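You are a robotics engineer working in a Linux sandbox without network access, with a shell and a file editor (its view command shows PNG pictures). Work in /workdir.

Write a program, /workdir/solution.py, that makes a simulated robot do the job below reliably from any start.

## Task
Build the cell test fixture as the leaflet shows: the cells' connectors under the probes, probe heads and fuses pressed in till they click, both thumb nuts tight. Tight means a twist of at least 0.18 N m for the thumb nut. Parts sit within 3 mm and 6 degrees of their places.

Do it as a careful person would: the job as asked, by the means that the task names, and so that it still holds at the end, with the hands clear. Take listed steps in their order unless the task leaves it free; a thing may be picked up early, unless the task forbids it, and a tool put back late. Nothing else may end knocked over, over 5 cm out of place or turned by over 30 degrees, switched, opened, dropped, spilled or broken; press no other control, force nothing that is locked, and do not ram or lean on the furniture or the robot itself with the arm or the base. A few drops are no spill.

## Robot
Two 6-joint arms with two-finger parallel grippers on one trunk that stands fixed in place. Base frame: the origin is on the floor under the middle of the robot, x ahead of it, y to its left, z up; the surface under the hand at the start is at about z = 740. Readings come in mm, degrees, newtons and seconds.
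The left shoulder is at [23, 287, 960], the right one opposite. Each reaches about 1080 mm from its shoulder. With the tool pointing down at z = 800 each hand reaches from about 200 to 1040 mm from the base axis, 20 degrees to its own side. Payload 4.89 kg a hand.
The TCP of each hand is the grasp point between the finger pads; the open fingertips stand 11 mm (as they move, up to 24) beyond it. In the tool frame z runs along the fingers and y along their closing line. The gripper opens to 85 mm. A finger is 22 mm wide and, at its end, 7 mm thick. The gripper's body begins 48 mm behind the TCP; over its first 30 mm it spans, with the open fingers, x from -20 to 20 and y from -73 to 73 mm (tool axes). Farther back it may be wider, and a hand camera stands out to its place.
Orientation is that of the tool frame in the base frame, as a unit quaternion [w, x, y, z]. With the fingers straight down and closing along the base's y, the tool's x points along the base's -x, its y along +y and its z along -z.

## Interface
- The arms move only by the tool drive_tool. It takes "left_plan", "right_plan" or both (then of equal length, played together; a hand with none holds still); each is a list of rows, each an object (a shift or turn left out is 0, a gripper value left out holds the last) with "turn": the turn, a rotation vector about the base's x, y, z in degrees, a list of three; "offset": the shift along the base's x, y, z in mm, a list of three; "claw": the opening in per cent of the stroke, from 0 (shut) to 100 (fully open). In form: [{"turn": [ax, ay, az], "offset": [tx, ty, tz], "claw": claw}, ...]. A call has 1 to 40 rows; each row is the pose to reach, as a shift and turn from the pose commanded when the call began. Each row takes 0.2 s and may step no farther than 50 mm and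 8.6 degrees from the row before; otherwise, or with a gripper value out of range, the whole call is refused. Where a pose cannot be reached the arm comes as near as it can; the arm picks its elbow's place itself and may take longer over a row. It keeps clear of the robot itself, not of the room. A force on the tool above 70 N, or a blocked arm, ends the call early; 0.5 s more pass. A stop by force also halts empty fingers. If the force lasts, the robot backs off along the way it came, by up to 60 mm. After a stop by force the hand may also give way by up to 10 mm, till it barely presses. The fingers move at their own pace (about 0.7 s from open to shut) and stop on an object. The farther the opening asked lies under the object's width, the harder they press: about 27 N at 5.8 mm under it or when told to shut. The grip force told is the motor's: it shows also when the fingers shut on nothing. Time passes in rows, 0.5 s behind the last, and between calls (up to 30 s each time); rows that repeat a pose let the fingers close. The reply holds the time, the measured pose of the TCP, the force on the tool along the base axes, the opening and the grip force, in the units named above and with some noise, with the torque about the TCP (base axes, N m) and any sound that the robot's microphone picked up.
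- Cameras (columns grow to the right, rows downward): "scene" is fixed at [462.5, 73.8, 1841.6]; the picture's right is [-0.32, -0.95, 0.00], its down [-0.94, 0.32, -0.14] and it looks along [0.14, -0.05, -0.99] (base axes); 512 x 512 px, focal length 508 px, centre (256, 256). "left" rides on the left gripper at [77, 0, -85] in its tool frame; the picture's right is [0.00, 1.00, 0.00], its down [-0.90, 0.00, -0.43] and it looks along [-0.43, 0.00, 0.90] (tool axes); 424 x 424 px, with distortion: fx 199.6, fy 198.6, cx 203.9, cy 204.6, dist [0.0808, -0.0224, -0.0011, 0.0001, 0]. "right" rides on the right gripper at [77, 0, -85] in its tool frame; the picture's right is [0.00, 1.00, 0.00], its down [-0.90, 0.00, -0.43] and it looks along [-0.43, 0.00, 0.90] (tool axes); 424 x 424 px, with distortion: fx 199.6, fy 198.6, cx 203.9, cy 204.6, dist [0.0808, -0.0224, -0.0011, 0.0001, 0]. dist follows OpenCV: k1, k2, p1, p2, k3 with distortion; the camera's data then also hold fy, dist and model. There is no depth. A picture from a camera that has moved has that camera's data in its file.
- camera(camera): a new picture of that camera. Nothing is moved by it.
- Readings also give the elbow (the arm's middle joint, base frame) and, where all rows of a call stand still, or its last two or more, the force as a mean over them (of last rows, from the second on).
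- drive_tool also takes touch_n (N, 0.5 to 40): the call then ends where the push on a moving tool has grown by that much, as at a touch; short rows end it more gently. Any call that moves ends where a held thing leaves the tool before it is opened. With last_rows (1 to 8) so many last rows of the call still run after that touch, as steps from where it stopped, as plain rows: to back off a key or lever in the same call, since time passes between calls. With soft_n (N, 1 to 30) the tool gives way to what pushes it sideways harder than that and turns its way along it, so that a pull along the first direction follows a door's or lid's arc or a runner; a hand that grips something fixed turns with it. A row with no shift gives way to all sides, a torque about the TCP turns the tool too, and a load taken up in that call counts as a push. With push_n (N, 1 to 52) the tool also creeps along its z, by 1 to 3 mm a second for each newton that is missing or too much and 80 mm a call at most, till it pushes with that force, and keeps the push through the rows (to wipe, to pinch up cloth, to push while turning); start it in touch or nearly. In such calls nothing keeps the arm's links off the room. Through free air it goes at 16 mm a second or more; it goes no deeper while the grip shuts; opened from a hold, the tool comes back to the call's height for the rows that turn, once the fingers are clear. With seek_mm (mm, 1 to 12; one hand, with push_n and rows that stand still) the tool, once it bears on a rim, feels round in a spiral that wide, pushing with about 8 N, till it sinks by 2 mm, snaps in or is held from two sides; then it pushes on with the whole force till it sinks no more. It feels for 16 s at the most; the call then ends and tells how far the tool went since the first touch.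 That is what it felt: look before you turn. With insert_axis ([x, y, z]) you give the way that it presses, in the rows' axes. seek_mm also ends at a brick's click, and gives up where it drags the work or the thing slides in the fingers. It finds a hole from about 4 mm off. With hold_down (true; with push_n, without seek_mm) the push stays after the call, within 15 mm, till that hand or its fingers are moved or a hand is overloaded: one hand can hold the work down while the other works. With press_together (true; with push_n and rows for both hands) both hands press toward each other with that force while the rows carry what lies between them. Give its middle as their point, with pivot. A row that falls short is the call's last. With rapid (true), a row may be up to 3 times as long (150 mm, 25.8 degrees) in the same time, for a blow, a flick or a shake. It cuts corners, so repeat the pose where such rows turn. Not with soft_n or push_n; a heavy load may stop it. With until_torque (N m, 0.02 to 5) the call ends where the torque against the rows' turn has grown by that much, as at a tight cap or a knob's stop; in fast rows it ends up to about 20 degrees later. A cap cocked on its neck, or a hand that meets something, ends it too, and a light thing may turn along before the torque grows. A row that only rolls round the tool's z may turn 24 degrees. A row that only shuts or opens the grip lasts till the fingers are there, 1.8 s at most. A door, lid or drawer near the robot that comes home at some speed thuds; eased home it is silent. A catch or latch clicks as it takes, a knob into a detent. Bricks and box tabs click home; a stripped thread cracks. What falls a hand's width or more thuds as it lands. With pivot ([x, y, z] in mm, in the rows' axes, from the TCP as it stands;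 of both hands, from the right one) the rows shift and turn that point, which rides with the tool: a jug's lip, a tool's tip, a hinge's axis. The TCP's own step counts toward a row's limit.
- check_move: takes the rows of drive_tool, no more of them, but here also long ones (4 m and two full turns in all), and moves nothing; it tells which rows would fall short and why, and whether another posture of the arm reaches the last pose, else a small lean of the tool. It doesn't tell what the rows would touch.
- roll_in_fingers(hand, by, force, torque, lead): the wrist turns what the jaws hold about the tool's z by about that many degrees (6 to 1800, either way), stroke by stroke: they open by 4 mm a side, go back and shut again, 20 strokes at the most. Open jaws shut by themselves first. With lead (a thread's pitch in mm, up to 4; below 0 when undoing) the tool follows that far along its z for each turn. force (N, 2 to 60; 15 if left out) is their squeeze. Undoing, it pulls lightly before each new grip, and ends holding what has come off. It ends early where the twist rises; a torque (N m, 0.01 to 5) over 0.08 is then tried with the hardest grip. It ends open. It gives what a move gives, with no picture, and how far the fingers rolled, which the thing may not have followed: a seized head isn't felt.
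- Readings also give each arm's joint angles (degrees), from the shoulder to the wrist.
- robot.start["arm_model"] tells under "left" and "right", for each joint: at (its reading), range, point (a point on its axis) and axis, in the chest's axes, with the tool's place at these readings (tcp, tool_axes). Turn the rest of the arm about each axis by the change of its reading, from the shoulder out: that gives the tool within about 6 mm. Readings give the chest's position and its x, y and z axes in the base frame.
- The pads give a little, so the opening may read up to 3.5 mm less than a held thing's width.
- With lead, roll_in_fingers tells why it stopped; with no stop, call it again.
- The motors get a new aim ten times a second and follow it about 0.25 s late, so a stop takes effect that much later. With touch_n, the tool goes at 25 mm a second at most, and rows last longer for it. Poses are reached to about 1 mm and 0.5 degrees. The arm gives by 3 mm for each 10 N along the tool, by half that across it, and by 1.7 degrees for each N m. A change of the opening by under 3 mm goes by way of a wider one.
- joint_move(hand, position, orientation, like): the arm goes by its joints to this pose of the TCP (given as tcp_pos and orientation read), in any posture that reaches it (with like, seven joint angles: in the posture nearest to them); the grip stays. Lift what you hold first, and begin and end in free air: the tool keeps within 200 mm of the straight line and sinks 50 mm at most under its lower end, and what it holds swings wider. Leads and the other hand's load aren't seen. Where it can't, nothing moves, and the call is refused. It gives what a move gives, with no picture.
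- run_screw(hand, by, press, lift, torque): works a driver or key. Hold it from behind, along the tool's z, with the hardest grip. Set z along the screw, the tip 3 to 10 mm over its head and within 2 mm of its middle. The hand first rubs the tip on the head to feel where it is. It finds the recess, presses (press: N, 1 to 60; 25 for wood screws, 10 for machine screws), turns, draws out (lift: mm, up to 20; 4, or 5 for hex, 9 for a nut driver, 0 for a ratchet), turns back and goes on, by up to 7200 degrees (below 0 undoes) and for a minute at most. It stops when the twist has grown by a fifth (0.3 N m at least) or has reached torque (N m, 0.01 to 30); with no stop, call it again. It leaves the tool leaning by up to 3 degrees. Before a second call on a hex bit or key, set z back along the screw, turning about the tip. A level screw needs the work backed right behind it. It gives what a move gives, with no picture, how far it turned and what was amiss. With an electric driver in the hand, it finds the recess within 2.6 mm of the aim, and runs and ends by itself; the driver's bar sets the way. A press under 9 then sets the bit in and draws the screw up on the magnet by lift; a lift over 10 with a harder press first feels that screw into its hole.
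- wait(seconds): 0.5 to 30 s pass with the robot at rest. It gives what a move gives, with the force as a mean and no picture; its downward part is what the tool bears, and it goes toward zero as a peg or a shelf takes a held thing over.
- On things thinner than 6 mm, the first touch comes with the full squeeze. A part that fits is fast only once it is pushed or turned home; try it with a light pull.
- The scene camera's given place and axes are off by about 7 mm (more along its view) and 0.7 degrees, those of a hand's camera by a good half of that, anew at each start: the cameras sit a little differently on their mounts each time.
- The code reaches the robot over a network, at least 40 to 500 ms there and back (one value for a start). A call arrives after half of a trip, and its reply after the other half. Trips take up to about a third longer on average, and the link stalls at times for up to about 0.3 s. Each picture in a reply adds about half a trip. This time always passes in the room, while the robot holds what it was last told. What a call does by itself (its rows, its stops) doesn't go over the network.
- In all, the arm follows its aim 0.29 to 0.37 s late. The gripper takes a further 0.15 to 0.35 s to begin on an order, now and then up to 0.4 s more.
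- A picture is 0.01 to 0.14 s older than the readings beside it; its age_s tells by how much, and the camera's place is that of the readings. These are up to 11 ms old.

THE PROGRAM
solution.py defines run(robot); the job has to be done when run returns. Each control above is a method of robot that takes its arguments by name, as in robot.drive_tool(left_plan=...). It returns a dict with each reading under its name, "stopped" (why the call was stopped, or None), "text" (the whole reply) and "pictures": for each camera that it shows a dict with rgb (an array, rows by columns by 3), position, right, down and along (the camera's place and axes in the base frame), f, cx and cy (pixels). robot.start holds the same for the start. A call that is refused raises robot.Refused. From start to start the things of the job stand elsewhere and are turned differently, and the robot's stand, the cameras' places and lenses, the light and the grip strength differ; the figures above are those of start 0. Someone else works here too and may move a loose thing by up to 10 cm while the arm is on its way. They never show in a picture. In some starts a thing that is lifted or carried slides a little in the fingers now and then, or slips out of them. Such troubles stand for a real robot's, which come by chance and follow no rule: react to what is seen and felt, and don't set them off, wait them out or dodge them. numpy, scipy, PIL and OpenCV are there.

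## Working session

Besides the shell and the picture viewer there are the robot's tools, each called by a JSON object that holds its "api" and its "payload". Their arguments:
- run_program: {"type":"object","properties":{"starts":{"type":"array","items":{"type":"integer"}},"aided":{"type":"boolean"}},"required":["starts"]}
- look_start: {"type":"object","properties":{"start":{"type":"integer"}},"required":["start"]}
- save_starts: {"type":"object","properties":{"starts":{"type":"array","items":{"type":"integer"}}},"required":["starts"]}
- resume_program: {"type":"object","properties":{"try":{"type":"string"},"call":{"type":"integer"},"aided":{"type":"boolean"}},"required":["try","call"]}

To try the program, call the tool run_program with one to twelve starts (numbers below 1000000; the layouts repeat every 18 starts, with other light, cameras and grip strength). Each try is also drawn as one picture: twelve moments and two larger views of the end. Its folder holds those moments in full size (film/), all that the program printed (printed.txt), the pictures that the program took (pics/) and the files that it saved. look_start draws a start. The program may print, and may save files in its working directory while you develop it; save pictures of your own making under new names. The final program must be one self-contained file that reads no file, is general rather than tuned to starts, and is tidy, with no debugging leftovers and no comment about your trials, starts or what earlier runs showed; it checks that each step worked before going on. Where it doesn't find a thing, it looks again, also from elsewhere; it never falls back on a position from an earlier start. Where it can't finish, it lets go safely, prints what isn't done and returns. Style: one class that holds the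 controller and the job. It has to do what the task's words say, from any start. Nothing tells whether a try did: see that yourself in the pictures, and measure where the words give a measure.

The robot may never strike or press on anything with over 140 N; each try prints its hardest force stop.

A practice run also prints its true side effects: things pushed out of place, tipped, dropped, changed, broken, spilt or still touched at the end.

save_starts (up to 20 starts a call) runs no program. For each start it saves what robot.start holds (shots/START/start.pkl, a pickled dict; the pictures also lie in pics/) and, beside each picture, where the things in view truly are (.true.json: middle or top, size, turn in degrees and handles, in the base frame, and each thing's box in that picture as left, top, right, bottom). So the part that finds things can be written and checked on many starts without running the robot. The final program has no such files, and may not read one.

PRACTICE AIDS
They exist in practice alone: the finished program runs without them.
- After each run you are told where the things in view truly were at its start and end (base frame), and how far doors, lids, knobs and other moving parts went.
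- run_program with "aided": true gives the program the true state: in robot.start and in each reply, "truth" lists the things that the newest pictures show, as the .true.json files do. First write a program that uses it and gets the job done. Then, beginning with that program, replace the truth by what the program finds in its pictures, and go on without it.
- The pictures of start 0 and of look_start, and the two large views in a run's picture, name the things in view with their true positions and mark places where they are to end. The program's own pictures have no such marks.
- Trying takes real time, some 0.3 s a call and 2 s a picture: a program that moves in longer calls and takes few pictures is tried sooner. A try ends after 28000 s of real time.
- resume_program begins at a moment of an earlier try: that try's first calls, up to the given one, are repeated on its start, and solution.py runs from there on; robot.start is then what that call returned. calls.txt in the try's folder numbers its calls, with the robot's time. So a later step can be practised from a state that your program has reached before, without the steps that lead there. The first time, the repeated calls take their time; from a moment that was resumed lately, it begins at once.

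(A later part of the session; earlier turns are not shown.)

```bash
cd /workdir && ls && wc -l src/*.py && cat src/a_geometry.py src/b_parts.py
```

```text
build.py
pics
runs
shots
solution.py
src
start0
tmp
  216 src/a_geometry.py
  207 src/b_parts.py
  409 src/c_vision.py
   59 src/d_arms.py
  867 src/e_job.py
 1758 total
"""Builds the cell test fixture with two arms, guided by their hand cameras and force readings.

Lengths are in mm and angles in degrees. A pose is a 4 x 4 matrix. A thing's own frame has its
origin in the middle of its underside.
"""
import re
from collections import namedtuple
from functools import cache
from itertools import chain, islice, product
from types import SimpleNamespace

import cv2
import numpy as np
from scipy.ndimage import map_coordinates
from scipy.spatial.transform import Rotation

# ---------------------------------------------------------------- poses


def shift(x=0.0, y=0.0, z=0.0):
    pose = np.eye(4)
    pose[:3, 3] = x, y, z
    return pose


def turn(x=0.0, y=0.0, z=0.0):
    pose = np.eye(4)
    pose[:3, :3] = cv2.Rodrigues(np.radians([x, y, z], dtype=float))[0]
    return pose


def motion(values):
    return shift(*values[:3]) @ turn(*values[3:6])


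def inverse(pose):
    return np.linalg.inv(pose)


def carry(pose, points):
    return np.asarray(points) @ pose[:3, :3].T + pose[:3, 3]


def turn_between(start, end):
    return Rotation.from_matrix(end[:3, :3] @ start[:3, :3].T).as_rotvec(degrees=True)


def between(start, end, share):
    pose = turn(*share * turn_between(start, end)) @ start
    pose[:3, 3] = start[:3, 3] + share * (end - start)[:3, 3]
    return pose


def yaw_of(pose):
    return np.degrees(np.arctan2(pose[1, 0], pose[0, 0]))


def tilt_of(axis):
    return np.degrees(np.arccos(np.clip(axis[2], -1, 1)))


def length(vector):
    return np.linalg.norm(vector, axis=-1)


def wrapped(angle):
    return (angle + 180.0) % 360.0 - 180.0


# ---------------------------------------------------------------- shapes
# A shape is a list of upright blocks. A block with no height is a mark on a surface.

Block = namedtuple("Block", "round x y wide deep foot top tone")


def box(x, y, wide, deep, foot, top, tone=None):
    return Block(False, x, y, wide, deep, foot, top, tone)


def disc(x, y, across, foot, top, tone=None):
    return Block(True, x, y, across, across, foot, top, tone)


def solids(blocks):
    return [block for block in blocks if block.top > block.foot]


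def skin(block, step):
    """Points all over a block's surface, at most step apart."""
    size = np.array([block.wide, block.deep, block.top - block.foot])
    counts = np.maximum(np.ceil(size / step).astype(int) + 1, [5, 5, 2] if block.round else 2)
    unit = np.array(list(product(*(np.linspace(-1, 1, count) for count in counts))))
    unit = unit[np.abs(unit).max(1) == 1]
    if block.round:
        flat = unit[:, :2]
        flat *= (np.abs(flat).max(1) / np.maximum(length(flat), 1e-9))[:, None]
    return unit * size / 2 + [block.x, block.y, (block.top + block.foot) / 2]


def facets(blocks, step):
    """Patches all over a shape's surface: their middles, their areas as normals, and their tones."""
    points, areas = [], []
    for block in solids(blocks):
        size = np.array([block.wide, block.deep, block.top - block.foot])
        counts = np.ceil(size / step).astype(int)
        for axis, sign in product(range(3), (1, -1)):
            ranges = [[sign] if index == axis else (2 * np.arange(count) + 1) / count - 1
                      for index, count in enumerate(counts)]
            unit = np.array(list(product(*ranges)))
            normals = np.tile(sign * np.eye(3)[axis], (len(unit), 1))
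            if block.round:
                flat = unit[:, :2]
                flat *= (np.abs(flat).max(1) / np.maximum(length(flat), 1e-9))[:, None]
                normals = np.pi / 4 * (normals if axis == 2 else unit * [1, 1, 0])
            points.append(unit * size / 2 + [block.x, block.y, (block.top + block.foot) / 2])
            areas.append(normals * size.prod() / size[axis] / len(unit))
    points, areas = np.concatenate(points), np.concatenate(areas)
    outer = gaps_to(blocks, points + 0.1 * areas / length(areas)[:, None]) > 0
    tones = np.full(len(points), None)
    for block in blocks:
        tones[gaps_to([block._replace(top=block.top + 0.01)], points) < 0.02] = block.tone
    return points[outer], areas[outer], tones[outer]


@cache
def hull(block):
    return skin(block, 60)


def gaps_to(blocks, points):
    """How far each point is from a shape; below zero where it lies inside."""
    gaps = np.full(len(points), np.inf)
    for block in solids(blocks):
        half = np.array([block.wide, block.deep, block.top - block.foot]) / 2
        offset = np.abs(points - [block.x, block.y, (block.top + block.foot) / 2])
        if block.round:
            offset[:, 0], offset[:, 1] = length(offset[:, :2]), 0
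        beyond = offset - half
        gaps = np.minimum(gaps, length(np.maximum(beyond, 0)) + np.minimum(beyond.max(1), 0))
    return gaps


def distance(blocks, points):
    return gaps_to(blocks, points).min() if len(points) else np.inf


def joined(pairs):
    return tuple(np.concatenate(column) for column in zip(*pairs))


def line(start, end, step):
    """Points along a straight edge, clear of its ends, and the way that it runs at each."""
    span = length(end - start)
    count = max(1, int((span - 1.5) / step))
    share = (0.75 + (np.arange(count) + 0.5) / count * (span - 1.5)) / span
    return start + share[:, None] * (end - start), np.tile((end - start) / span, (count, 1))


def rim(block, z, step):
    """Points round a block at height z, and the way that the edge runs at each."""
    a, b = block.wide / 2, block.deep / 2
    if block.round:
        angle = np.linspace(0, 2 * np.pi, max(12, int(2 * np.pi * a / step)), endpoint=False)
        flat = a * np.c_[np.cos(angle), np.sin(angle)]
        ways = np.c_[-np.sin(angle), np.cos(angle), 0 * angle]
        return np.c_[flat + [block.x, block.y], 0 * angle + z], ways
    corners = np.array([[-a, -b, 0], [a, -b, 0], [a, b, 0], [-a, b, 0]]) + [block.x, block.y, z]
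    return joined(line(p, q, step) for p, q in zip(corners, np.roll(corners, -1, 0)))


def hidden(points, eye, blocks, margin):
    """Which points lie behind one of the blocks, these grown by margin, as seen from eye."""
    ray = eye - points
    ray[np.abs(ray) < 1e-9] = 1e-9
    result = np.zeros(len(points), bool)
    for block in solids(blocks):
        half = np.array([block.wide, block.deep, block.top - block.foot]) / 2 + margin
        start = points - [block.x, block.y, (block.top + block.foot) / 2]
        one, two = (-half - start) / ray, (half - start) / ray
        enter, leave = np.minimum(one, two), np.maximum(one, two)
        if block.round:
            square = (ray[:, :2] ** 2).sum(1)
            middle = -(ray[:, :2] * start[:, :2]).sum(1) / square
            inside = middle ** 2 - ((start[:, :2] ** 2).sum(1) - half[0] ** 2) / square
            span = np.sign(inside) * np.sqrt(np.abs(inside))
            enter[:, :2], leave[:, :2] = (middle - span)[:, None], (middle + span)[:, None]
        result |= np.maximum(enter.max(1), 0) < np.minimum(leave.min(1), 1)
    return result


def face_edges(blocks, eye, step):
    """The edges round those level faces of a shape that are turned toward eye."""
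    return joined(rim(block, block.top if eye[2] > 0 else block.foot, step) for block in blocks)


def outline_edges(blocks, eye, step):
    """The edges that bound a shape as seen from eye, and those of its marks."""
    found = []
    for block in solids(blocks):
        found += [rim(block, block.top, step), rim(block, block.foot, step)]
        if block.round:
            away = eye[:2] - [block.x, block.y]
            spread = np.arccos(min(1.0, block.wide / 2 / max(length(away), 1e-6)))
            angle = np.arctan2(away[1], away[0]) + np.array([spread, -spread])
            uprights = block.wide / 2 * np.c_[np.cos(angle), np.sin(angle)]
        else:
            uprights = np.array(list(product((-0.5, 0.5), repeat=2))) * [block.wide, block.deep]
        for x, y in uprights + [block.x, block.y]:
            found.append(line(np.array([x, y, block.foot]), np.array([x, y, block.top]), step))
    points, ways = joined(found)
    aside = np.cross(points - eye, ways)
    aside *= 0.2 / np.maximum(length(aside), 1e-9)[:, None]
    inner = [hidden(eye + 2 * (points + side * aside - eye), eye, blocks, 0) for side in (1, -1)]
    bounding = ~(inner[0] & inner[1])
    marks = [rim(block, block.top, step) for block in blocks if block.top == block.foot]
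    return joined([(points[bounding], ways[bounding]), *marks])
# ---------------------------------------------------------------- the fixture and its parts

PLATE = 18.0
POST_X, POST_Y, POST_TOP = 90.0, 42.5, 72.0
WINDOW_X = 34.0
SOCKET_XS, SOCKET_Y, SOCKET_TOP = (40.0, 82.0), -44.5, 33.0
NEST_FLOOR = 9.0
HEAD_POCKETS, FUSE_POCKETS = (-75, 25), (-25, 75)
CELL_REST_X, CELL_REST_TOP = 43.0, 14.0
SIGNS = (1, -1)
STROKE = 85.0
ON_END, ON_FACE, ON_TOP = turn(y=90), turn(x=90), turn(x=180)

# A way to hold a part: the direction that the fingers close along, the width there, the height of
# the grip, how far it lies from the part's middle, how low the fingertips may go, what it costs.
Grip = namedtuple("Grip", "direction width z along low cost", defaults=(0, 1.5, 0))


def spread_out(grip, *distances):
    """A grip, and the same at these distances to either side of it."""
    return [grip] + [grip._replace(along=side * along, cost=along / 3)
                     for along in distances for side in SIGNS]


def shallow(grips):
    """These grips, and the same with the fingertips held higher."""
    return grips + [grip._replace(low=grip.low + 3.5, cost=grip.cost + 10) for grip in grips]


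def make_kind(name, blocks, symmetry, grips=(), falls=(), by_outline=False, reversible=False):
    """A kind of thing.

    symmetry: the turn after which it looks the same, 0 if it is round.
    falls: the turns that take it from upright to the other stances in which it can rest.
    by_outline: whether its flanks look like its top, so that only its outline can be measured.
    reversible: whether either end may be its top.
    """
    step = max(6.0, max(block.deep for block in blocks) / 20)
    body = np.concatenate([skin(block, step) for block in solids(blocks)])
    body = body[gaps_to(blocks, body) > -1]
    return SimpleNamespace(
        name=name, blocks=blocks, symmetry=symmetry, grips=grips, stances=(np.eye(4), *falls),
        by_outline=by_outline, reversible=reversible, body=body, height=body[:, 2].max(),
        middle=np.array([0, 0, body[:, 2].mean()]), radius=length(body[:, :2]).max())


def nest_kind(name, deep, hole_y, tone):
    wide, wall, corner, top = 48.5, 3.2, 17, 14.4
    blocks = [box(0, 0, wide, deep, 0, NEST_FLOOR, tone)]
    for end in SIGNS:
        blocks += [box(0, end * (deep - wall) / 2, wide, wall, NEST_FLOOR, top, tone),
                   *(disc(0, end * hole_y, 6.8, z, z) for z in (0, NEST_FLOOR))]
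        blocks += [box(side * (wide - wall) / 2, end * (deep - corner) / 2, wall, corner,
                       NEST_FLOOR, top, tone) for side in SIGNS]
    grips = spread_out(Grip(0, wide, 4.5), deep / 2 - 12)
    if deep < STROKE - 14:
        grips.append(Grip(90, deep, 4.5, cost=10))
    return make_kind(name, blocks, 180, shallow(grips), [ON_TOP])


def cell_kind(name, long, wide):
    flap, top = 15.0, 4.9
    blocks = [box(-flap / 2, 0, long - flap, wide, 0, top, "foil"),
              box((long - flap) / 2, 0, flap, wide - 0.8, 0.5, 3.1, "foil"),
              box(long / 2 - 28.3, 8.0, 21.3, 13.2, top, top, "label"),
              box(long / 2 - 10.4, -11.2, 4.4, 7.3, top, top, "brass")]
    grips = spread_out(Grip(90, wide + 0.6, 1.6, low=-0.6), long / 2 - flap - 2)
    return make_kind(name, blocks, 360, grips, [ON_TOP], by_outline=True)


def ring_kind(name, across, height, grip_z, tone, hole_tone, by_outline):
    blocks = [disc(0, 0, across, 0, height, tone),
              *(disc(0, 0, 8.6, z, z, hole_tone) for z in (0, height))]
    return make_kind(name, blocks, 0, [Grip(90, across, grip_z)], [ON_END], by_outline, True)


def plug_kind(name, blocks):
    cap = blocks[0]
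    grips = [Grip(90, cap.deep + 0.6, cap.top - 8, low=cap.foot),
             Grip(0, cap.wide + 0.6, cap.top - 8, low=cap.foot, cost=5)]
    return make_kind(name, blocks, 180, grips, [ON_END, ON_FACE, ON_TOP], by_outline=True)


BASE = make_kind("base", [
    box(0, 0, 219.6, 134.7, 0, PLATE, "brown"),
    box(-50, -58.5, 95.6, 12.3, PLATE, PLATE, "white"),
    box(61, -47.5, 86, 30, PLATE, SOCKET_TOP, "dark"),
    *(box(x, SOCKET_Y, 20.8, 8.8, SOCKET_TOP, SOCKET_TOP) for x in SOCKET_XS),
    *(box(x, -58.1, 24.2, 8.3, SOCKET_TOP, SOCKET_TOP, tone)
      for x, tone in zip(SOCKET_XS, ("red", "yellow"))),
    *(disc(side * POST_X, POST_Y, 4, PLATE, POST_TOP) for side in SIGNS),
    *(disc(x, y, 3, PLATE, 24.7)
      for x, y in ((-45, 39.5), (-45, -20.5), (22.6, 39.5), (22.6, 9.5))),
], 360)
LONG_NEST = nest_kind("long nest", 99.3, 30, "white")
SHORT_NEST = nest_kind("short nest", 69.4, 15, "violet")
LONG_CELL = cell_kind("long cell", 86.7, 36.4)
SHORT_CELL = cell_kind("short cell", 56.8, 37.3)
SLEEVE = ring_kind("sleeve", 18, 26, 18, "brass", "bore", by_outline=True)
BUSH = ring_kind("bush", 22, 10, 5, "white", "gap", by_outline=False)
BAR = make_kind("bar", [
    box(0, 0, 208, 27.9, 0, 10, "white"), box(0, 0, 24.8, 21.5, 10, 17.4, "dark"),
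    *(disc(side * POST_X, 0, 9.4, z, z) for side in SIGNS for z in (0, 10)),
    *(box(side * WINDOW_X, 0, 18.8, 14.9, z, z, "gap") for side in SIGNS for z in (0, 10)),
], 180, [*shallow(spread_out(Grip(90, 28, 5), 30, 60)), Grip(0, 25, 14, low=11.5, cost=15)],
    [ON_TOP])
HEAD = plug_kind("probe head", [
    box(0, 0, 25, 19.2, 23.3, 37.6, "green"), box(0, 0, 15.8, 11.8, 7.8, 23.3, "green"),
    box(0, 0, 6, 2, 0, 7.8)])
RED_FUSE, YELLOW_FUSE = (
    plug_kind(f"{tone} fuse", [box(0, 0, 25.6, 11.7, 13.9, 29.4, tone),
                               box(0, 0, 18.2, 5.9, 2.1, 13.9, tone), box(0, 0, 15, 2, 0, 2.1)])
    for tone in ("red", "yellow"))
NUT = make_kind("thumb nut", [disc(0, 0, 27.2, 10, 19.6, "dark"), disc(0, 0, 17.3, 0, 10, "dark")],
                0, [Grip(90, 28, 15)], [ON_END, ON_TOP], by_outline=True)
HOLDER = make_kind("parts holder", [
    box(0, 0, 210, 44, 0, 26, "white"),
    *(box(x, 0, 19.5, 15.4, 26, 26, "gap") for x in HEAD_POCKETS),
    *(box(x, 0, 21.4, 9.6, 26, 26, "gap") for x in FUSE_POCKETS),
], 360)
CELL_REST = make_kind("cell rest", [
    box(0, 0, 170, 100, 0, 4, "white"),
    box(CELL_REST_X, 0, 21, 80, 4, CELL_REST_TOP, "white"),
    box(-CELL_REST_X, 0, 21, 52, 4, CELL_REST_TOP, "white"),
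    box(CELL_REST_X, 0, 37, 88, CELL_REST_TOP, CELL_REST_TOP, "foil"),
    box(-CELL_REST_X, 0, 38, 58, CELL_REST_TOP, CELL_REST_TOP, "foil"),
], 360)
LEAFLET = make_kind("leaflet", [
    box(40, 0, 80, 420, 0, 0, "paper"), box(45, -135, 50, 90, 0, 0, "brown"),
    box(100, 0, 40, 440, 0, 0, "any"),
    *(box((193 + x) / 2, 0, 193 - x, 420, x * 1.73, x * 1.73 + 26.5) for x in np.arange(10) * 15.3),
], 360)


def is_large(kind):
    return kind.radius > 25


def alike(kind, pose):
    """The poses that differ from this one only by the thing's symmetry.

    Of a round thing that does not stand upright, the first has its y axis level.
    """
    if not kind.symmetry and abs(pose[2, 2]) < 0.99:
        pose = pose @ turn(z=np.degrees(np.arctan2(pose[2, 1], pose[2, 0])))
    ends = [pose, pose @ shift(z=kind.height) @ ON_TOP] if kind.reversible else [pose]
    return [end @ turn(z=yaw) for end in ends for yaw in range(0, 360, kind.symmetry or 30)]


def nearest(kind, pose, other):
    """Of the poses alike to one, that which is turned least from the other."""
    return max(alike(kind, pose), key=lambda pose: np.trace(pose[:3, :3].T @ other[:3, :3]))


def apart(kind, one, two):
    """By how much a thing is shifted and turned between two poses, its symmetry aside."""
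    two = nearest(kind, two, one)
    angle = length(turn_between(one, two)) if kind.symmetry else tilt_of(two[:3, 2] @ one[:3, :3])
    return np.array([length(carry(one, kind.middle) - carry(two, kind.middle)), angle])


def rested(kind, pose):
    """The pose, shifted so that the thing stands on the level z = 0, over the origin."""
    return shift(*-carry(pose, kind.middle)[:2], -carry(pose, kind.body)[:, 2].min()) @ pose


def levelled(kind, pose):
    """The pose with the thing tipped, about its middle, into the stance that is nearest to it."""
    ups = [(stance @ other)[2, :3] for stance in kind.stances for other in alike(kind, np.eye(4))]
    if not kind.symmetry:
        ups.append(pose[2, :3] * [1, 1, 0] / max(length(pose[2, :2]), 1e-9))
    up = pose[:3, :3] @ max(ups, key=lambda up: up @ pose[2, :3])
    axis, middle = np.cross(up, [0, 0, 1]), shift(*carry(pose, kind.middle))
    return middle @ turn(*axis * tilt_of(up) / max(length(axis), 1e-9)) @ inverse(middle) @ pose


# ---------------------------------------------------------------- the hands

DOWN = turn(y=180)
PAD_HALF = 11.0


def fingertip(opening):
    """How far the fingertips stand beyond the TCP at this opening."""
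    return np.interp(opening, [0, 12, 28, 48, 66, 85], [23.8, 24.2, 23.8, 21.1, 17.2, 10.6])


def hand_shape(opening):
    """The gripper in its tool frame, without the camera."""
    tip, half = fingertip(opening), opening / 2
    blocks = [disc(0, 0, 76, -135, -68)]
    for side in SIGNS:
        for wide, inner, outer, start, end in (
                (22, half, half + 7.5, 0, 19), (22, half, half + 13, 19, 38),
                (28, half, half + 22, 36, 44), (28, half, half + 31, 44, 62),
                (40, half - 4, half + 12, 40, 62), (40, 0, half / 2 + 45, 62, 100)):
            blocks.append(box(0, side * (inner + outer) / 2, wide, outer - inner,
                              tip - end, tip - start))
    return blocks


def lowest_of_hand(pose, opening):
    return min(carry(pose, hull(block))[:, 2].min() for block in hand_shape(opening))


CAMERA_SHAPE = [box(66, 0, 76, 50, -125, -68), disc(0, 0, 100, -290, -130)]
CAMERA_CORNERS = np.concatenate([hull(block) for block in CAMERA_SHAPE])
```

```bash
cd /workdir && cat src/c_vision.py
```

```text
# ---------------------------------------------------------------- pictures

SWATCHES = {"table": (52, 103, 155), "violet": (62, 106, 196), "brown": (150, 108, 73),
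            "green": (77, 168, 102), "scarlet": (208, 68, 66), "pink": (235, 140, 138),
            "gold": (230, 200, 75), "straw": (250, 232, 130), "white": (150, 150, 150)}
BLENDS = {"red": {"scarlet": 1, "pink": 1}, "yellow": {"gold": 1, "straw": 1},
          "brass": {"yellow": 1, "brown": 1, "white": 0.3}, "bore": {"brown": 1, "dark": 1}}
TELLTALES = {"brass": "yellow", "bore": "yellow", "foil": "dark", "label": "white"}
LOOKALIKES = {"brass": ("yellow",), "yellow": ("brass",), "foil": ("dark",), "dark": ("foil", "gap"),
              "white": ("label",), "label": ("white",)}
UNSEEN = 0.3
FOUND = 0.3
FAINT, FAIR, CLEAR = 0.45, 0.55, 0.75


def chroma(colours):
    logs = np.log(colours / colours.mean(-1, keepdims=True) + 0.1)
    return logs - logs.mean(-1, keepdims=True)


def tones_of(rgb):
    """Each pixel's share (0 to 255) in each tone. The table's blue tells the light and the cast."""
    rgb = cv2.GaussianBlur(np.float32(rgb), (0, 0), 0.6) + 1
    red, green, blue = np.moveaxis(rgb, -1, 0)
    table = rgb[(blue > 1.25 * green) & (green > 1.4 * red) & (blue > 60)]
    if len(table) > 3000:
        rgb = rgb * SWATCHES["table"] / np.median(table, 0)
    swatches = chroma(np.array(list(SWATCHES.values())) + 4.0)
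    unlike = ((chroma(rgb + 4)[..., None, :] - swatches) ** 2).sum(-1)
    shares = np.exp((unlike.min(-1, keepdims=True) - unlike) / 0.008)
    tones = dict(zip(SWATCHES, np.moveaxis(shares / shares.sum(-1, keepdims=True), -1, 0)))
    grey, brightness = tones["white"], rgb.mean(-1)
    tones["white"] = grey * np.interp(brightness, [105, 135], [0, 1])
    tones["dark"] = grey * np.interp(brightness, [105, 135], [1, 0])
    tones["foil"] = grey * np.interp(brightness, [90, 220], [1, 0])
    tones["label"] = grey - tones["foil"]
    tones["paper"] = 1 - tones["table"]
    for name, blend in BLENDS.items():
        tones[name] = sum(share * tones[tone] for tone, share in blend.items())
    return {name: np.uint8(255 * shares.clip(0, 1) + 0.5) for name, shares in tones.items()}


def given_pose(picture):
    axes = np.array([picture["right"], picture["down"], picture["along"]], float).T
    pose = shift(*picture["position"])
    pose[:3, :3] = Rotation.from_matrix(axes).as_matrix()
    return pose


def make_view(picture, given, mount, blockers):
    """A picture with its camera. mount corrects the camera's given pose; blockers hide things."""
    rgb = np.asarray(picture["rgb"], np.uint8)
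    return SimpleNamespace(
        rgb=rgb, tones=tones_of(rgb), given=given, mount=mount, blockers=blockers,
        focal=np.array([picture["f"], picture.get("fy", picture["f"])]),
        centre=np.array([picture["cx"], picture["cy"]]), dist=picture.get("dist", np.zeros(5)))


def camera_pose(view, mount=None):
    return view.given @ motion(view.mount if mount is None else mount)


def project(view, points, mount=None):
    return pixels_of(view, carry(inverse(camera_pose(view, mount)), points))


def pixels_of(view, local):
    depth = np.maximum(local[..., 2], 1.0)
    a, b = np.clip(local[..., 0] / depth, -1.5, 1.5), np.clip(local[..., 1] / depth, -1.5, 1.5)
    k1, k2, p1, p2 = map(float, view.dist[:4])
    square = a * a + b * b
    scale = 1 + k1 * square + k2 * square * square
    return view.centre + view.focal * np.stack(
        [a * scale + 2 * p1 * a * b + p2 * (square + 2 * a * a),
         b * scale + 2 * p2 * a * b + p1 * (square + 2 * b * b)], -1)


def fill(canvas, pixels, value):
    outline = cv2.convexHull(np.round(pixels * 16).astype(np.int32))
    cv2.fillConvexPoly(canvas, outline, value, shift=4)


def free_pixels(view, blockers):
    """The part of a picture that neither the hand nor one of the blockers covers."""
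    free = np.ones(view.rgb.shape[:2], np.float32)
    for blocks, pose in [*view.blockers, *blockers]:
        for block in blocks:
            fill(free, project(view, carry(pose, hull(block))), 0)
    return cv2.erode(free, np.ones((3, 3)))


# ---------------------------------------------------------------- finding things by their tones


def ground(views, tones, blockers, middle, span, pitch):
    """Maps of the tones on a level square round middle, as the steepest views show them."""
    half = int(span / pitch / 8 + 1) * 8
    spots, coarse = (np.dstack([*np.meshgrid(steps, steps), np.zeros((len(steps),) * 2)]) + middle
                     for steps in (np.arange(0.5 - half, half) * pitch,
                                   np.arange(4 - half, half, 8) * pitch))
    total = np.full(spots.shape[:2], 1e-6, np.float32)
    maps = {tone: UNSEEN * total for tone in tones}
    for view in views:
        away = coarse - camera_pose(view)[:3, 3]
        pixels, weight = (cv2.resize(values.astype(np.float32), total.shape) for values in
                          (project(view, coarse), (away[..., 2] / length(away)) ** 8))
        weight *= cv2.remap(free_pixels(view, blockers), pixels, None, cv2.INTER_NEAREST)
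        total += weight
        for tone in tones:
            maps[tone] += weight / 255 * cv2.remap(view.tones[tone], pixels, None, cv2.INTER_LINEAR)
    return spots, {tone: shares / total for tone, shares in maps.items()}


def table_outline(views, middle, span):
    """The corners of the table top, as far as the views show it."""
    spots, maps = ground(views, ["table"], [], middle, span, 4)
    blue = cv2.erode((maps["table"] > 0.7).astype(np.uint8), np.ones((5, 5)))
    _, labels, sizes, _ = cv2.connectedComponentsWithStats(blue)
    largest = labels == 1 + sizes[1:, cv2.CC_STAT_AREA].argmax()
    return cv2.convexHull(spots[largest][:, :2].astype(np.float32))[:, 0]


def stencils(kind, pose, eye, pitch):
    """For each tone, the weights that score a thing at this pose on the level z = 0.

    The tones of its top count for it, and its main tone counts against it just outside its outline.
    """
    blocks = [block for block in kind.blocks if block.tone]
    tones = list(dict.fromkeys(block.tone for block in blocks))
    bodies = [carry(pose, hull(block)) for block in blocks]
    shadows = [(eye + (body - eye) * eye[2] / (eye[2] - body[:, 2:]))[:, :2] for body in bodies]
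    uppers = [body[:, 2] > body[:, 2].mean() - 0.01 for body in bodies]
    fine, band = pitch / 3, max(5.5, kind.radius / 20)
    half = int((max(np.abs(shadow).max() for shadow in shadows) + band + 4) / pitch)
    size = 2 * half + 1
    labels = np.full((3 * size,) * 2, 255, np.uint8)
    for index in np.argsort([body[:, 2].max() + 0.01 * number * pose[2, 2]
                             for number, body in enumerate(bodies)]):
        corners = shadows[index] / fine + 3 * half + 1
        fill(labels, corners, 254)
        fill(labels, corners[uppers[index]], tones.index(blocks[index].tone))
    areas = {tone: labels == index for index, tone in enumerate(tones)}
    bare = labels == 255
    outside = cv2.distanceTransform(np.uint8(bare | areas.pop("any", False)), cv2.DIST_L2, 3) * fine
    against = bare & (outside > 1.5) & (outside < 1.5 + band) | areas.pop("gap", False)
    weights = {tone: area / np.sqrt(area.sum() + 1) for tone, area in areas.items()}
    total = sum(weight.sum() for weight in weights.values())
    weights[tones[0]] -= against * weights[tones[0]].sum() / against.sum()
    return {tone: 9 * cv2.resize(weight / total, (size, size), interpolation=cv2.INTER_AREA)
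            for tone, weight in weights.items()}


def search(kind, stance, views, blockers, middle, span, outline):
    """The best score (1 at most) and pose of a thing within span of middle and in the outline.

    stance is how it rests, as its pose on the level of middle when it is not turned.
    """
    pitch = max(1.0, span / 270, min(kind.radius / 36, 3.5), np.sqrt(kind.radius * span) / 55)
    period = kind.symmetry if abs(stance[2, 2]) > 0.98 else 360
    yaws = np.arange(0, max(period, 1), min(15, 90 * pitch / kind.radius))
    level = middle + [0, 0, carry(stance, hull(kind.blocks[0]))[:, 2].max()]
    eye = camera_pose(views[0])[:3, 3] - level if len(views) == 1 else np.array([0, 0, 1e4])
    tones = {block.tone for block in kind.blocks} - {None, "gap", "any"}
    spots, maps = ground(views, tones, blockers, level, span + min(kind.radius, 120) + 10, pitch)
    allowed = np.zeros(spots.shape[:2], np.uint8)
    fill(allowed, (outline - spots[0, 0, :2]) / pitch, 1)
    barred = (allowed == 0) | (np.abs(spots - level).max(-1) > span)
    best = -np.inf, None
    for yaw in yaws:
        pose = shift(z=middle[2] - level[2]) @ turn(z=yaw) @ stance
        scores = sum(cv2.filter2D(maps[tone], -1, weights)
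                     for tone, weights in stencils(kind, pose, eye, pitch).items())
        scores[barred] = -1
        place = np.unravel_index(scores.argmax(), scores.shape)
        if scores[place] > best[0]:
            best = scores[place], shift(*spots[place]) @ pose
    return best


# ---------------------------------------------------------------- measuring things by their edges

# A pose, the share of the thing's edge points that the pictures bear out, and their number.
Match = namedtuple("Match", "pose support count")


def trace(view, kind, pose, reach, blockers):
    """Looks for a thing's edges within reach pixels of where they are expected."""
    eye = camera_pose(view)[:3, 3]
    own_eye = carry(inverse(pose), eye)
    step = max(1.0, 2 * length(own_eye) / view.focal[0])
    by_outline = kind.by_outline or abs(pose[2, 2]) < 0.7
    points, ways = (outline_edges if by_outline else face_edges)(kind.blocks, own_eye, step)
    placed = carry(pose, points)
    pixels = project(view, placed)
    seen = ~hidden(points, own_eye, kind.blocks, -0.05)
    seen &= ((pixels > reach + 3) & (pixels < view.rgb.shape[0] - reach - 4)).all(1)
    for blocks, where in [*view.blockers, *blockers]:
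        back = inverse(where)
        seen &= ~hidden(carry(back, placed), carry(back, eye), blocks, 0.5)
    along = project(view, carry(pose, points + 0.1 * ways)) - pixels
    seen &= length(along) > 0.03 * view.focal[0] / length(placed - eye)
    points, pixels, along = points[seen], pixels[seen], along[seen]
    normals = along[:, ::-1] * [1, -1] / length(along)[:, None]
    steps = np.arange(-reach - 1, reach + 1.01, 0.25)
    spots = pixels[:, None] + steps[:, None] * normals[:, None]
    colours = np.stack([map_coordinates(view.rgb[..., channel], spots.T[::-1], float, 1).T
                        for channel in range(3)], -1)
    slope = length(colours[:, 6:] - colours[:, :-6]) / 1.5
    before, middle, after = slope[:, :-2], slope[:, 1:-1], slope[:, 2:]
    offsets = steps[4:-4]
    merit = np.where((middle >= before) & (middle > after) & (middle > 6),
                     np.sqrt(middle) * np.exp(-(offsets / reach) ** 2), 0)
    best = np.arange(len(points)), merit.argmax(1)
    bend = np.minimum(before[best] - 2 * middle[best] + after[best], -1e-6)
    offset = offsets[best[1]] + 0.125 * (before[best] - after[best]) / bend
    met = merit[best] > 0
    return SimpleNamespace(
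        view=view, sought=len(points), points=points[met], normals=normals[met],
        pixels=(pixels + offset[:, None] * normals)[met],
        weights=np.minimum(middle[best] / 40, 1)[met])


def misses(traced, pose, mount=None):
    """How many pixels each traced edge point lies from the thing at this pose."""
    expected = project(traced.view, carry(pose, traced.points), mount)
    return ((expected - traced.pixels) * traced.normals).sum(1)


def slopes(function, values):
    """A function's result and its Jacobian at values."""
    result = function(values)
    return result, np.array([(function(values + nudge) - result) / 1e-3
                             for nudge in 1e-3 * np.eye(len(values))]).T


def fit(kind, pose, views, blockers, spread, reaches=(4, 3, 2, 1.5), axes=np.eye(4)):
    """Moves a pose till the thing's edges lie on those seen.

    spread is how far it may be off: three shifts and three turns, along the given axes.
    """
    frame = axes.copy()
    frame[:3, 3] = carry(pose, kind.middle)
    own = inverse(frame) @ pose
    doubt = np.diag(1 / np.square(np.maximum(spread, 1e-3)))
    change = np.zeros(6)
    for reach in reaches:
        traces = [trace(view, kind, frame @ motion(change) @ own, reach, blockers) for view in views]
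        for _ in range(3):
            errors, jacobian = slopes(lambda values: np.concatenate(
                [misses(traced, frame @ motion(values) @ own) for traced in traces]), change)
            weights = np.concatenate([traced.weights for traced in traces])
            weighted = jacobian.T * weights / (1 + (4 * errors / reach) ** 2)
            change -= np.linalg.solve(weighted @ jacobian + doubt, weighted @ errors + doubt @ change)
    sought = max(sum(traced.sought for traced in traces), 20)
    return Match(frame @ motion(change) @ own, np.sum(np.abs(errors) < 0.8) / sought, sought)


def best_of(matches):
    return max(matches, key=lambda match: match.support)


def fit_mount(things, views):
    """Corrects the mount that the views share by things that lie flat on known levels."""
    mount = views[0].mount
    for reach in (9, 7, 5, 4, 3, 2, 2, 1.5):
        traces = [[trace(view, thing.kind, thing.pose, reach, shapes_of(things, thing))
                   for view in views] for thing in things]
        for _ in range(3):
            doubt = 1 / np.square([4, 4, 4, 0.5, 0.5, 0.5] + [10, 10, 5] * len(things))
            normal, gradient = np.diag(doubt), doubt * np.pad(mount, (0, 3 * len(things)))
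            for index, thing in enumerate(things):
                errors, jacobian = slopes(lambda values: np.concatenate(
                    [misses(traced, slid(thing.pose, values[6:]), values[:6])
                     for traced in traces[index]]), np.pad(mount, (0, 3)))
                weights = np.concatenate([traced.weights for traced in traces[index]])
                weighted = jacobian.T * weights / (1 + (4 * errors / reach) ** 2)
                unknowns = np.r_[:6, 6 + 3 * index:9 + 3 * index]
                normal[np.ix_(unknowns, unknowns)] += weighted @ jacobian
                gradient[unknowns] += weighted @ errors
            change = -np.linalg.solve(normal, gradient)
            mount += change[:6]
            for thing, values in zip(things, change[6:].reshape(-1, 3)):
                thing.pose = slid(thing.pose, values)


def slid(pose, values):
    return pose @ shift(*values[:2]) @ turn(z=values[2])


def shapes_of(things, *but):
    return [(thing.kind.blocks, thing.pose) for thing in things
            if thing.pose is not None and not any(thing is other for other in but)]


# ---------------------------------------------------------------- finding a thing however it lies


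def evidence(view, tone, known):
    """How much each pixel speaks for or against a new thing of this tone among the known things."""
    explained, covered = np.zeros((2, *view.rgb.shape[:2]), np.float32)
    for blocks, pose in known:
        for block in blocks:
            pixels = project(view, carry(pose, hull(block)))
            fill(covered, pixels, 1)
            if block.tone in (None, "paper", tone, *LOOKALIKES.get(tone, ())) and (
                    block.top > block.foot or block.tone != "foil"):
                fill(explained, pixels, 1)
    explained, covered = (cv2.dilate(area, np.ones((5, 5))) for area in (explained, covered))
    shares, telltale = view.tones[tone] / 255, view.tones[TELLTALES.get(tone, tone)] / 255
    values = np.where(covered, telltale * (1 - 0.85 * explained) - (1 - shares) / 2, 2 * shares - 1)
    return np.pad(np.where(free_pixels(view, []), values, -0.05), 1, constant_values=-0.05)


def pose_scorer(kind, views, known):
    """A function that tells, for many poses at once, how many mm2 of the views speak for each."""
    points, areas, tones = facets(kind.blocks, max(3.5, kind.radius / 8))
    names = sorted({tone for tone in tones if tone in views[0].tones})
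    toned = np.isin(tones, names)
    points, areas = np.float32(points[toned].T), np.float32(areas[toned].T)
    layers = np.array([names.index(tone) for tone in tones[toned]])
    maps = [np.float32([evidence(view, tone, known) for tone in names]) for view in views]

    def score(poses, least=-1):
        total = np.zeros(len(poses))
        for (view, values), first in product(zip(views, maps), range(0, len(poses), 200)):
            local = np.float32(inverse(camera_pose(view)) @ poses[first:first + 200])
            sight = -np.einsum("pij,pi->pj", local[:, :3, :3], local[:, :3, 3])
            facing = np.maximum(sight / length(sight)[:, None] @ areas, 0)
            pixels = pixels_of(view, np.swapaxes(local[:, :3, :3] @ points + local[:, :3, 3:], 1, 2))
            columns, rows = np.clip(pixels + 1.5, 0, values.shape[1] - 1).astype(int).T
            total[first:first + 200] += (facing * values[layers, rows.T, columns.T].clip(least)).sum(1)
        return total / len(views)

    return score


def climb(kind, score, poses, sizes, level, random):
    """Improves each pose by random steps of the given sizes. Gives the poses and their scores."""
    middle, spread = kind.middle, kind.body.var(0)
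    corners = np.concatenate([hull(block) for block in solids(kind.blocks)])
    for size in sizes:
        steps = size * random.normal(size=(len(poses), 16, 6)) * random.random((len(poses), 16, 6))
        steps[:, 0] = 0
        shifts, turns = np.hsplit(steps.reshape(-1, 6), 2)
        change = np.tile(np.eye(4), (len(shifts), 1, 1))
        change[:, :3, :3] = Rotation.from_rotvec(turns / np.sqrt(spread.sum() - spread)).as_matrix()
        change[:, :3, 3] = middle + shifts - change[:, :3, :3] @ middle
        trials = np.repeat(poses, 16, 0) @ change
        trials[:, 2, 3] = np.maximum(trials[:, 2, 3], level - (trials[:, 2, :3] @ corners.T).min(1))
        scores = score(trials).reshape(-1, 16)
        poses = trials[16 * np.arange(len(poses)) + scores.argmax(1)]
    return poses, scores.max(1)


def likely_poses(kind, score, place, span):
    """Poses within span of a place on the table that the tones speak for, in every stance."""
    random = np.random.default_rng(0)
    turns = np.array([[turn(z=yaw) @ stance @ shift(*-kind.middle) for yaw in range(0, 360, 30)]
                      for stance in kind.stances])
    count = int(np.clip(100 * (span / kind.radius) ** 2, 3000, 20000))
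    spots = place + random.uniform([-span, -span, 2], [span, span, 70], (count, 3))
    poses = random.choice(turns.reshape(-1, 4, 4), count)
    poses[:, :3, 3] += spots
    promise = score(poses, least=0)
    enough, sizes = 0.3 * promise.max(), np.geomspace(0.25 * kind.radius, 1.5, 9)
    for _ in range(6):
        if promise.max() <= enough:
            return
        spot = spots[promise.argmax()]
        promise[length((spots - spot)[:, :2]) < 12 + kind.radius / 2] = 0
        for seeds in shift(*spot) @ turns:
            poses, scores = climb(kind, score, seeds, sizes, place[2], random)
            poses, scores = climb(kind, score, poses[np.argsort(-scores)[:3]],
                                  np.geomspace(3, 0.4, 12), place[2], random)
            yield from poses[scores > 0]


def unrest(kind, pose, known, level):
    """By how much a thing at this pose would float over what is under it, or sink into it."""
    points = carry(pose, kind.body)
    gaps = np.min([gaps_to(blocks, carry(inverse(where), points)) for blocks, where in known], 0)
    gaps[kind.body[:, 2] < min([grip.low for grip in kind.grips], default=0) - 2] *= 0.2
    return abs(min(gaps.min(), points[:, 2].min() - level))


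def recognise(kind, views, known, place, span, guesses):
    """The pose of a thing near a place that its tones and edges bear out best, if any does."""
    score, middle = pose_scorer(kind, views, known), shift(*kind.middle)
    tried, rated = [], [(0, None)]

    def rate(start, tilt, bonus):
        match = fit(kind, start, views, known, [4, 4, 4, tilt, tilt, 15], (5, 4, 3, 2, 1.5))
        if match.support > FAIR and match.count > 50:
            bonus -= 0.04 * max(0, unrest(kind, match.pose, known, place[2]) - 2.5)
            rated.append((match.count * (match.support + bonus - 0.5)
                          + score(match.pose[None])[0] / 20, match.pose))
        return match

    for pose in (*guesses, *likely_poses(kind, score, place, span)):
        for flip in (np.eye(4), ON_TOP, turn(y=180), turn(z=180)):
            start = pose @ middle @ flip @ inverse(middle)
            if any(all(apart(kind, start, other) < (3, 8)) for other in tried):
                continue
            tried.append(start)
            match = rate(start, 15, 0)
            if match.support < 0.4:
                break
            rate(levelled(kind, match.pose), 0, 0.06)
    return max(rated, key=lambda option: option[0])[1]
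```

```bash
cd /workdir && cat src/d_arms.py
```

```text
# ---------------------------------------------------------------- the arms

SIDES, OTHER = {"left": 1, "right": -1}, {"left": "right", "right": "left"}
ARM_REACH, WRIST_ASIDE, WRIST_LINK, TOOL_LENGTH, JOINT_RADIUS = 805.0, 134.0, 100.0, 242.0, 62.0


def arm_at(shoulder, side, pose):
    """How the arm stands for a tool pose: its heading, its spare reach and its wrist's joints."""
    centre = pose[:3, 3] - TOOL_LENGTH * pose[:3, 2]
    out = centre - shoulder
    aside = np.arcsin(min(1.0, WRIST_ASIDE / length(out[:2])))
    heading = np.arctan2(out[1], out[0]) + side * aside
    across = np.array([-np.sin(heading), np.cos(heading), 0])
    link = np.cross(pose[:3, 2], across)
    first = centre - WRIST_LINK * link / length(link)
    forearm = first + side * WRIST_ASIDE * across
    return SimpleNamespace(heading=np.degrees(heading), joints=np.array([centre, first, forearm]),
                           spare=ARM_REACH - length(forearm - shoulder))


def coordinates(pose, heading):
    """A tool pose as place, lean and spin, the spin within half a turn of the arm's heading."""
    lean = np.cross([0, 0, -1], pose[:3, 2])
    lean *= tilt_of(-pose[:3, 2]) / max(length(lean), 1e-9)
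    spin = yaw_of(turn(*-lean) @ pose @ DOWN)
    return np.r_[pose[:3, 3], lean[:2], heading + wrapped(spin - heading)]


def tool_pose(values):
    return shift(*values[:3]) @ turn(*values[3:5]) @ turn(z=values[5]) @ DOWN


def grasp_on(kind, grip, flip, angle, stances):
    """The tool's pose in a part's frame, as deep as the floor under each of the stances allows.

    The hand is turned by flip about the part's axis, and leans by angle about its closing line.
    """
    middle = carry(turn(z=grip.direction - 90), [grip.along, 0, grip.z])
    axes = turn(z=grip.direction + flip - 90) @ turn(y=angle) @ DOWN
    ups = [stance[2, :3] for stance in stances]
    aside = np.clip(12 * np.mean(ups, 0) @ axes[:3, 0], -6, 6)
    depth = 6.0
    for up in ups:
        floor = (kind.body @ up).min() + (grip.low if up[2] > 0.9 else min(grip.low, 1.5))
        slope = up @ axes[:3, 0]
        room = up @ middle + aside * slope - PAD_HALF * abs(slope) - floor
        depth = min(depth, room / max(-up @ axes[:3, 2], 0.1))
    return shift(*middle) @ axes @ shift(aside, 0, depth - fingertip(grip.width))


def fits_hand(kind, grip, grasp):
    """Whether nothing of a part but what lies between the fingers comes near the hand."""
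    return distance(hand_shape(grip.width + 12), carry(inverse(grasp), kind.body)) > 1


def standoff(kind, grip, grasp):
    """How far the hand must back off from a grasp for its fingertips to be clear of the part."""
    points = carry(inverse(grasp), kind.body)
    return fingertip(grip.width) - points[np.abs(points[:, 0]) < 2 * PAD_HALF, 2].min() + 8
```

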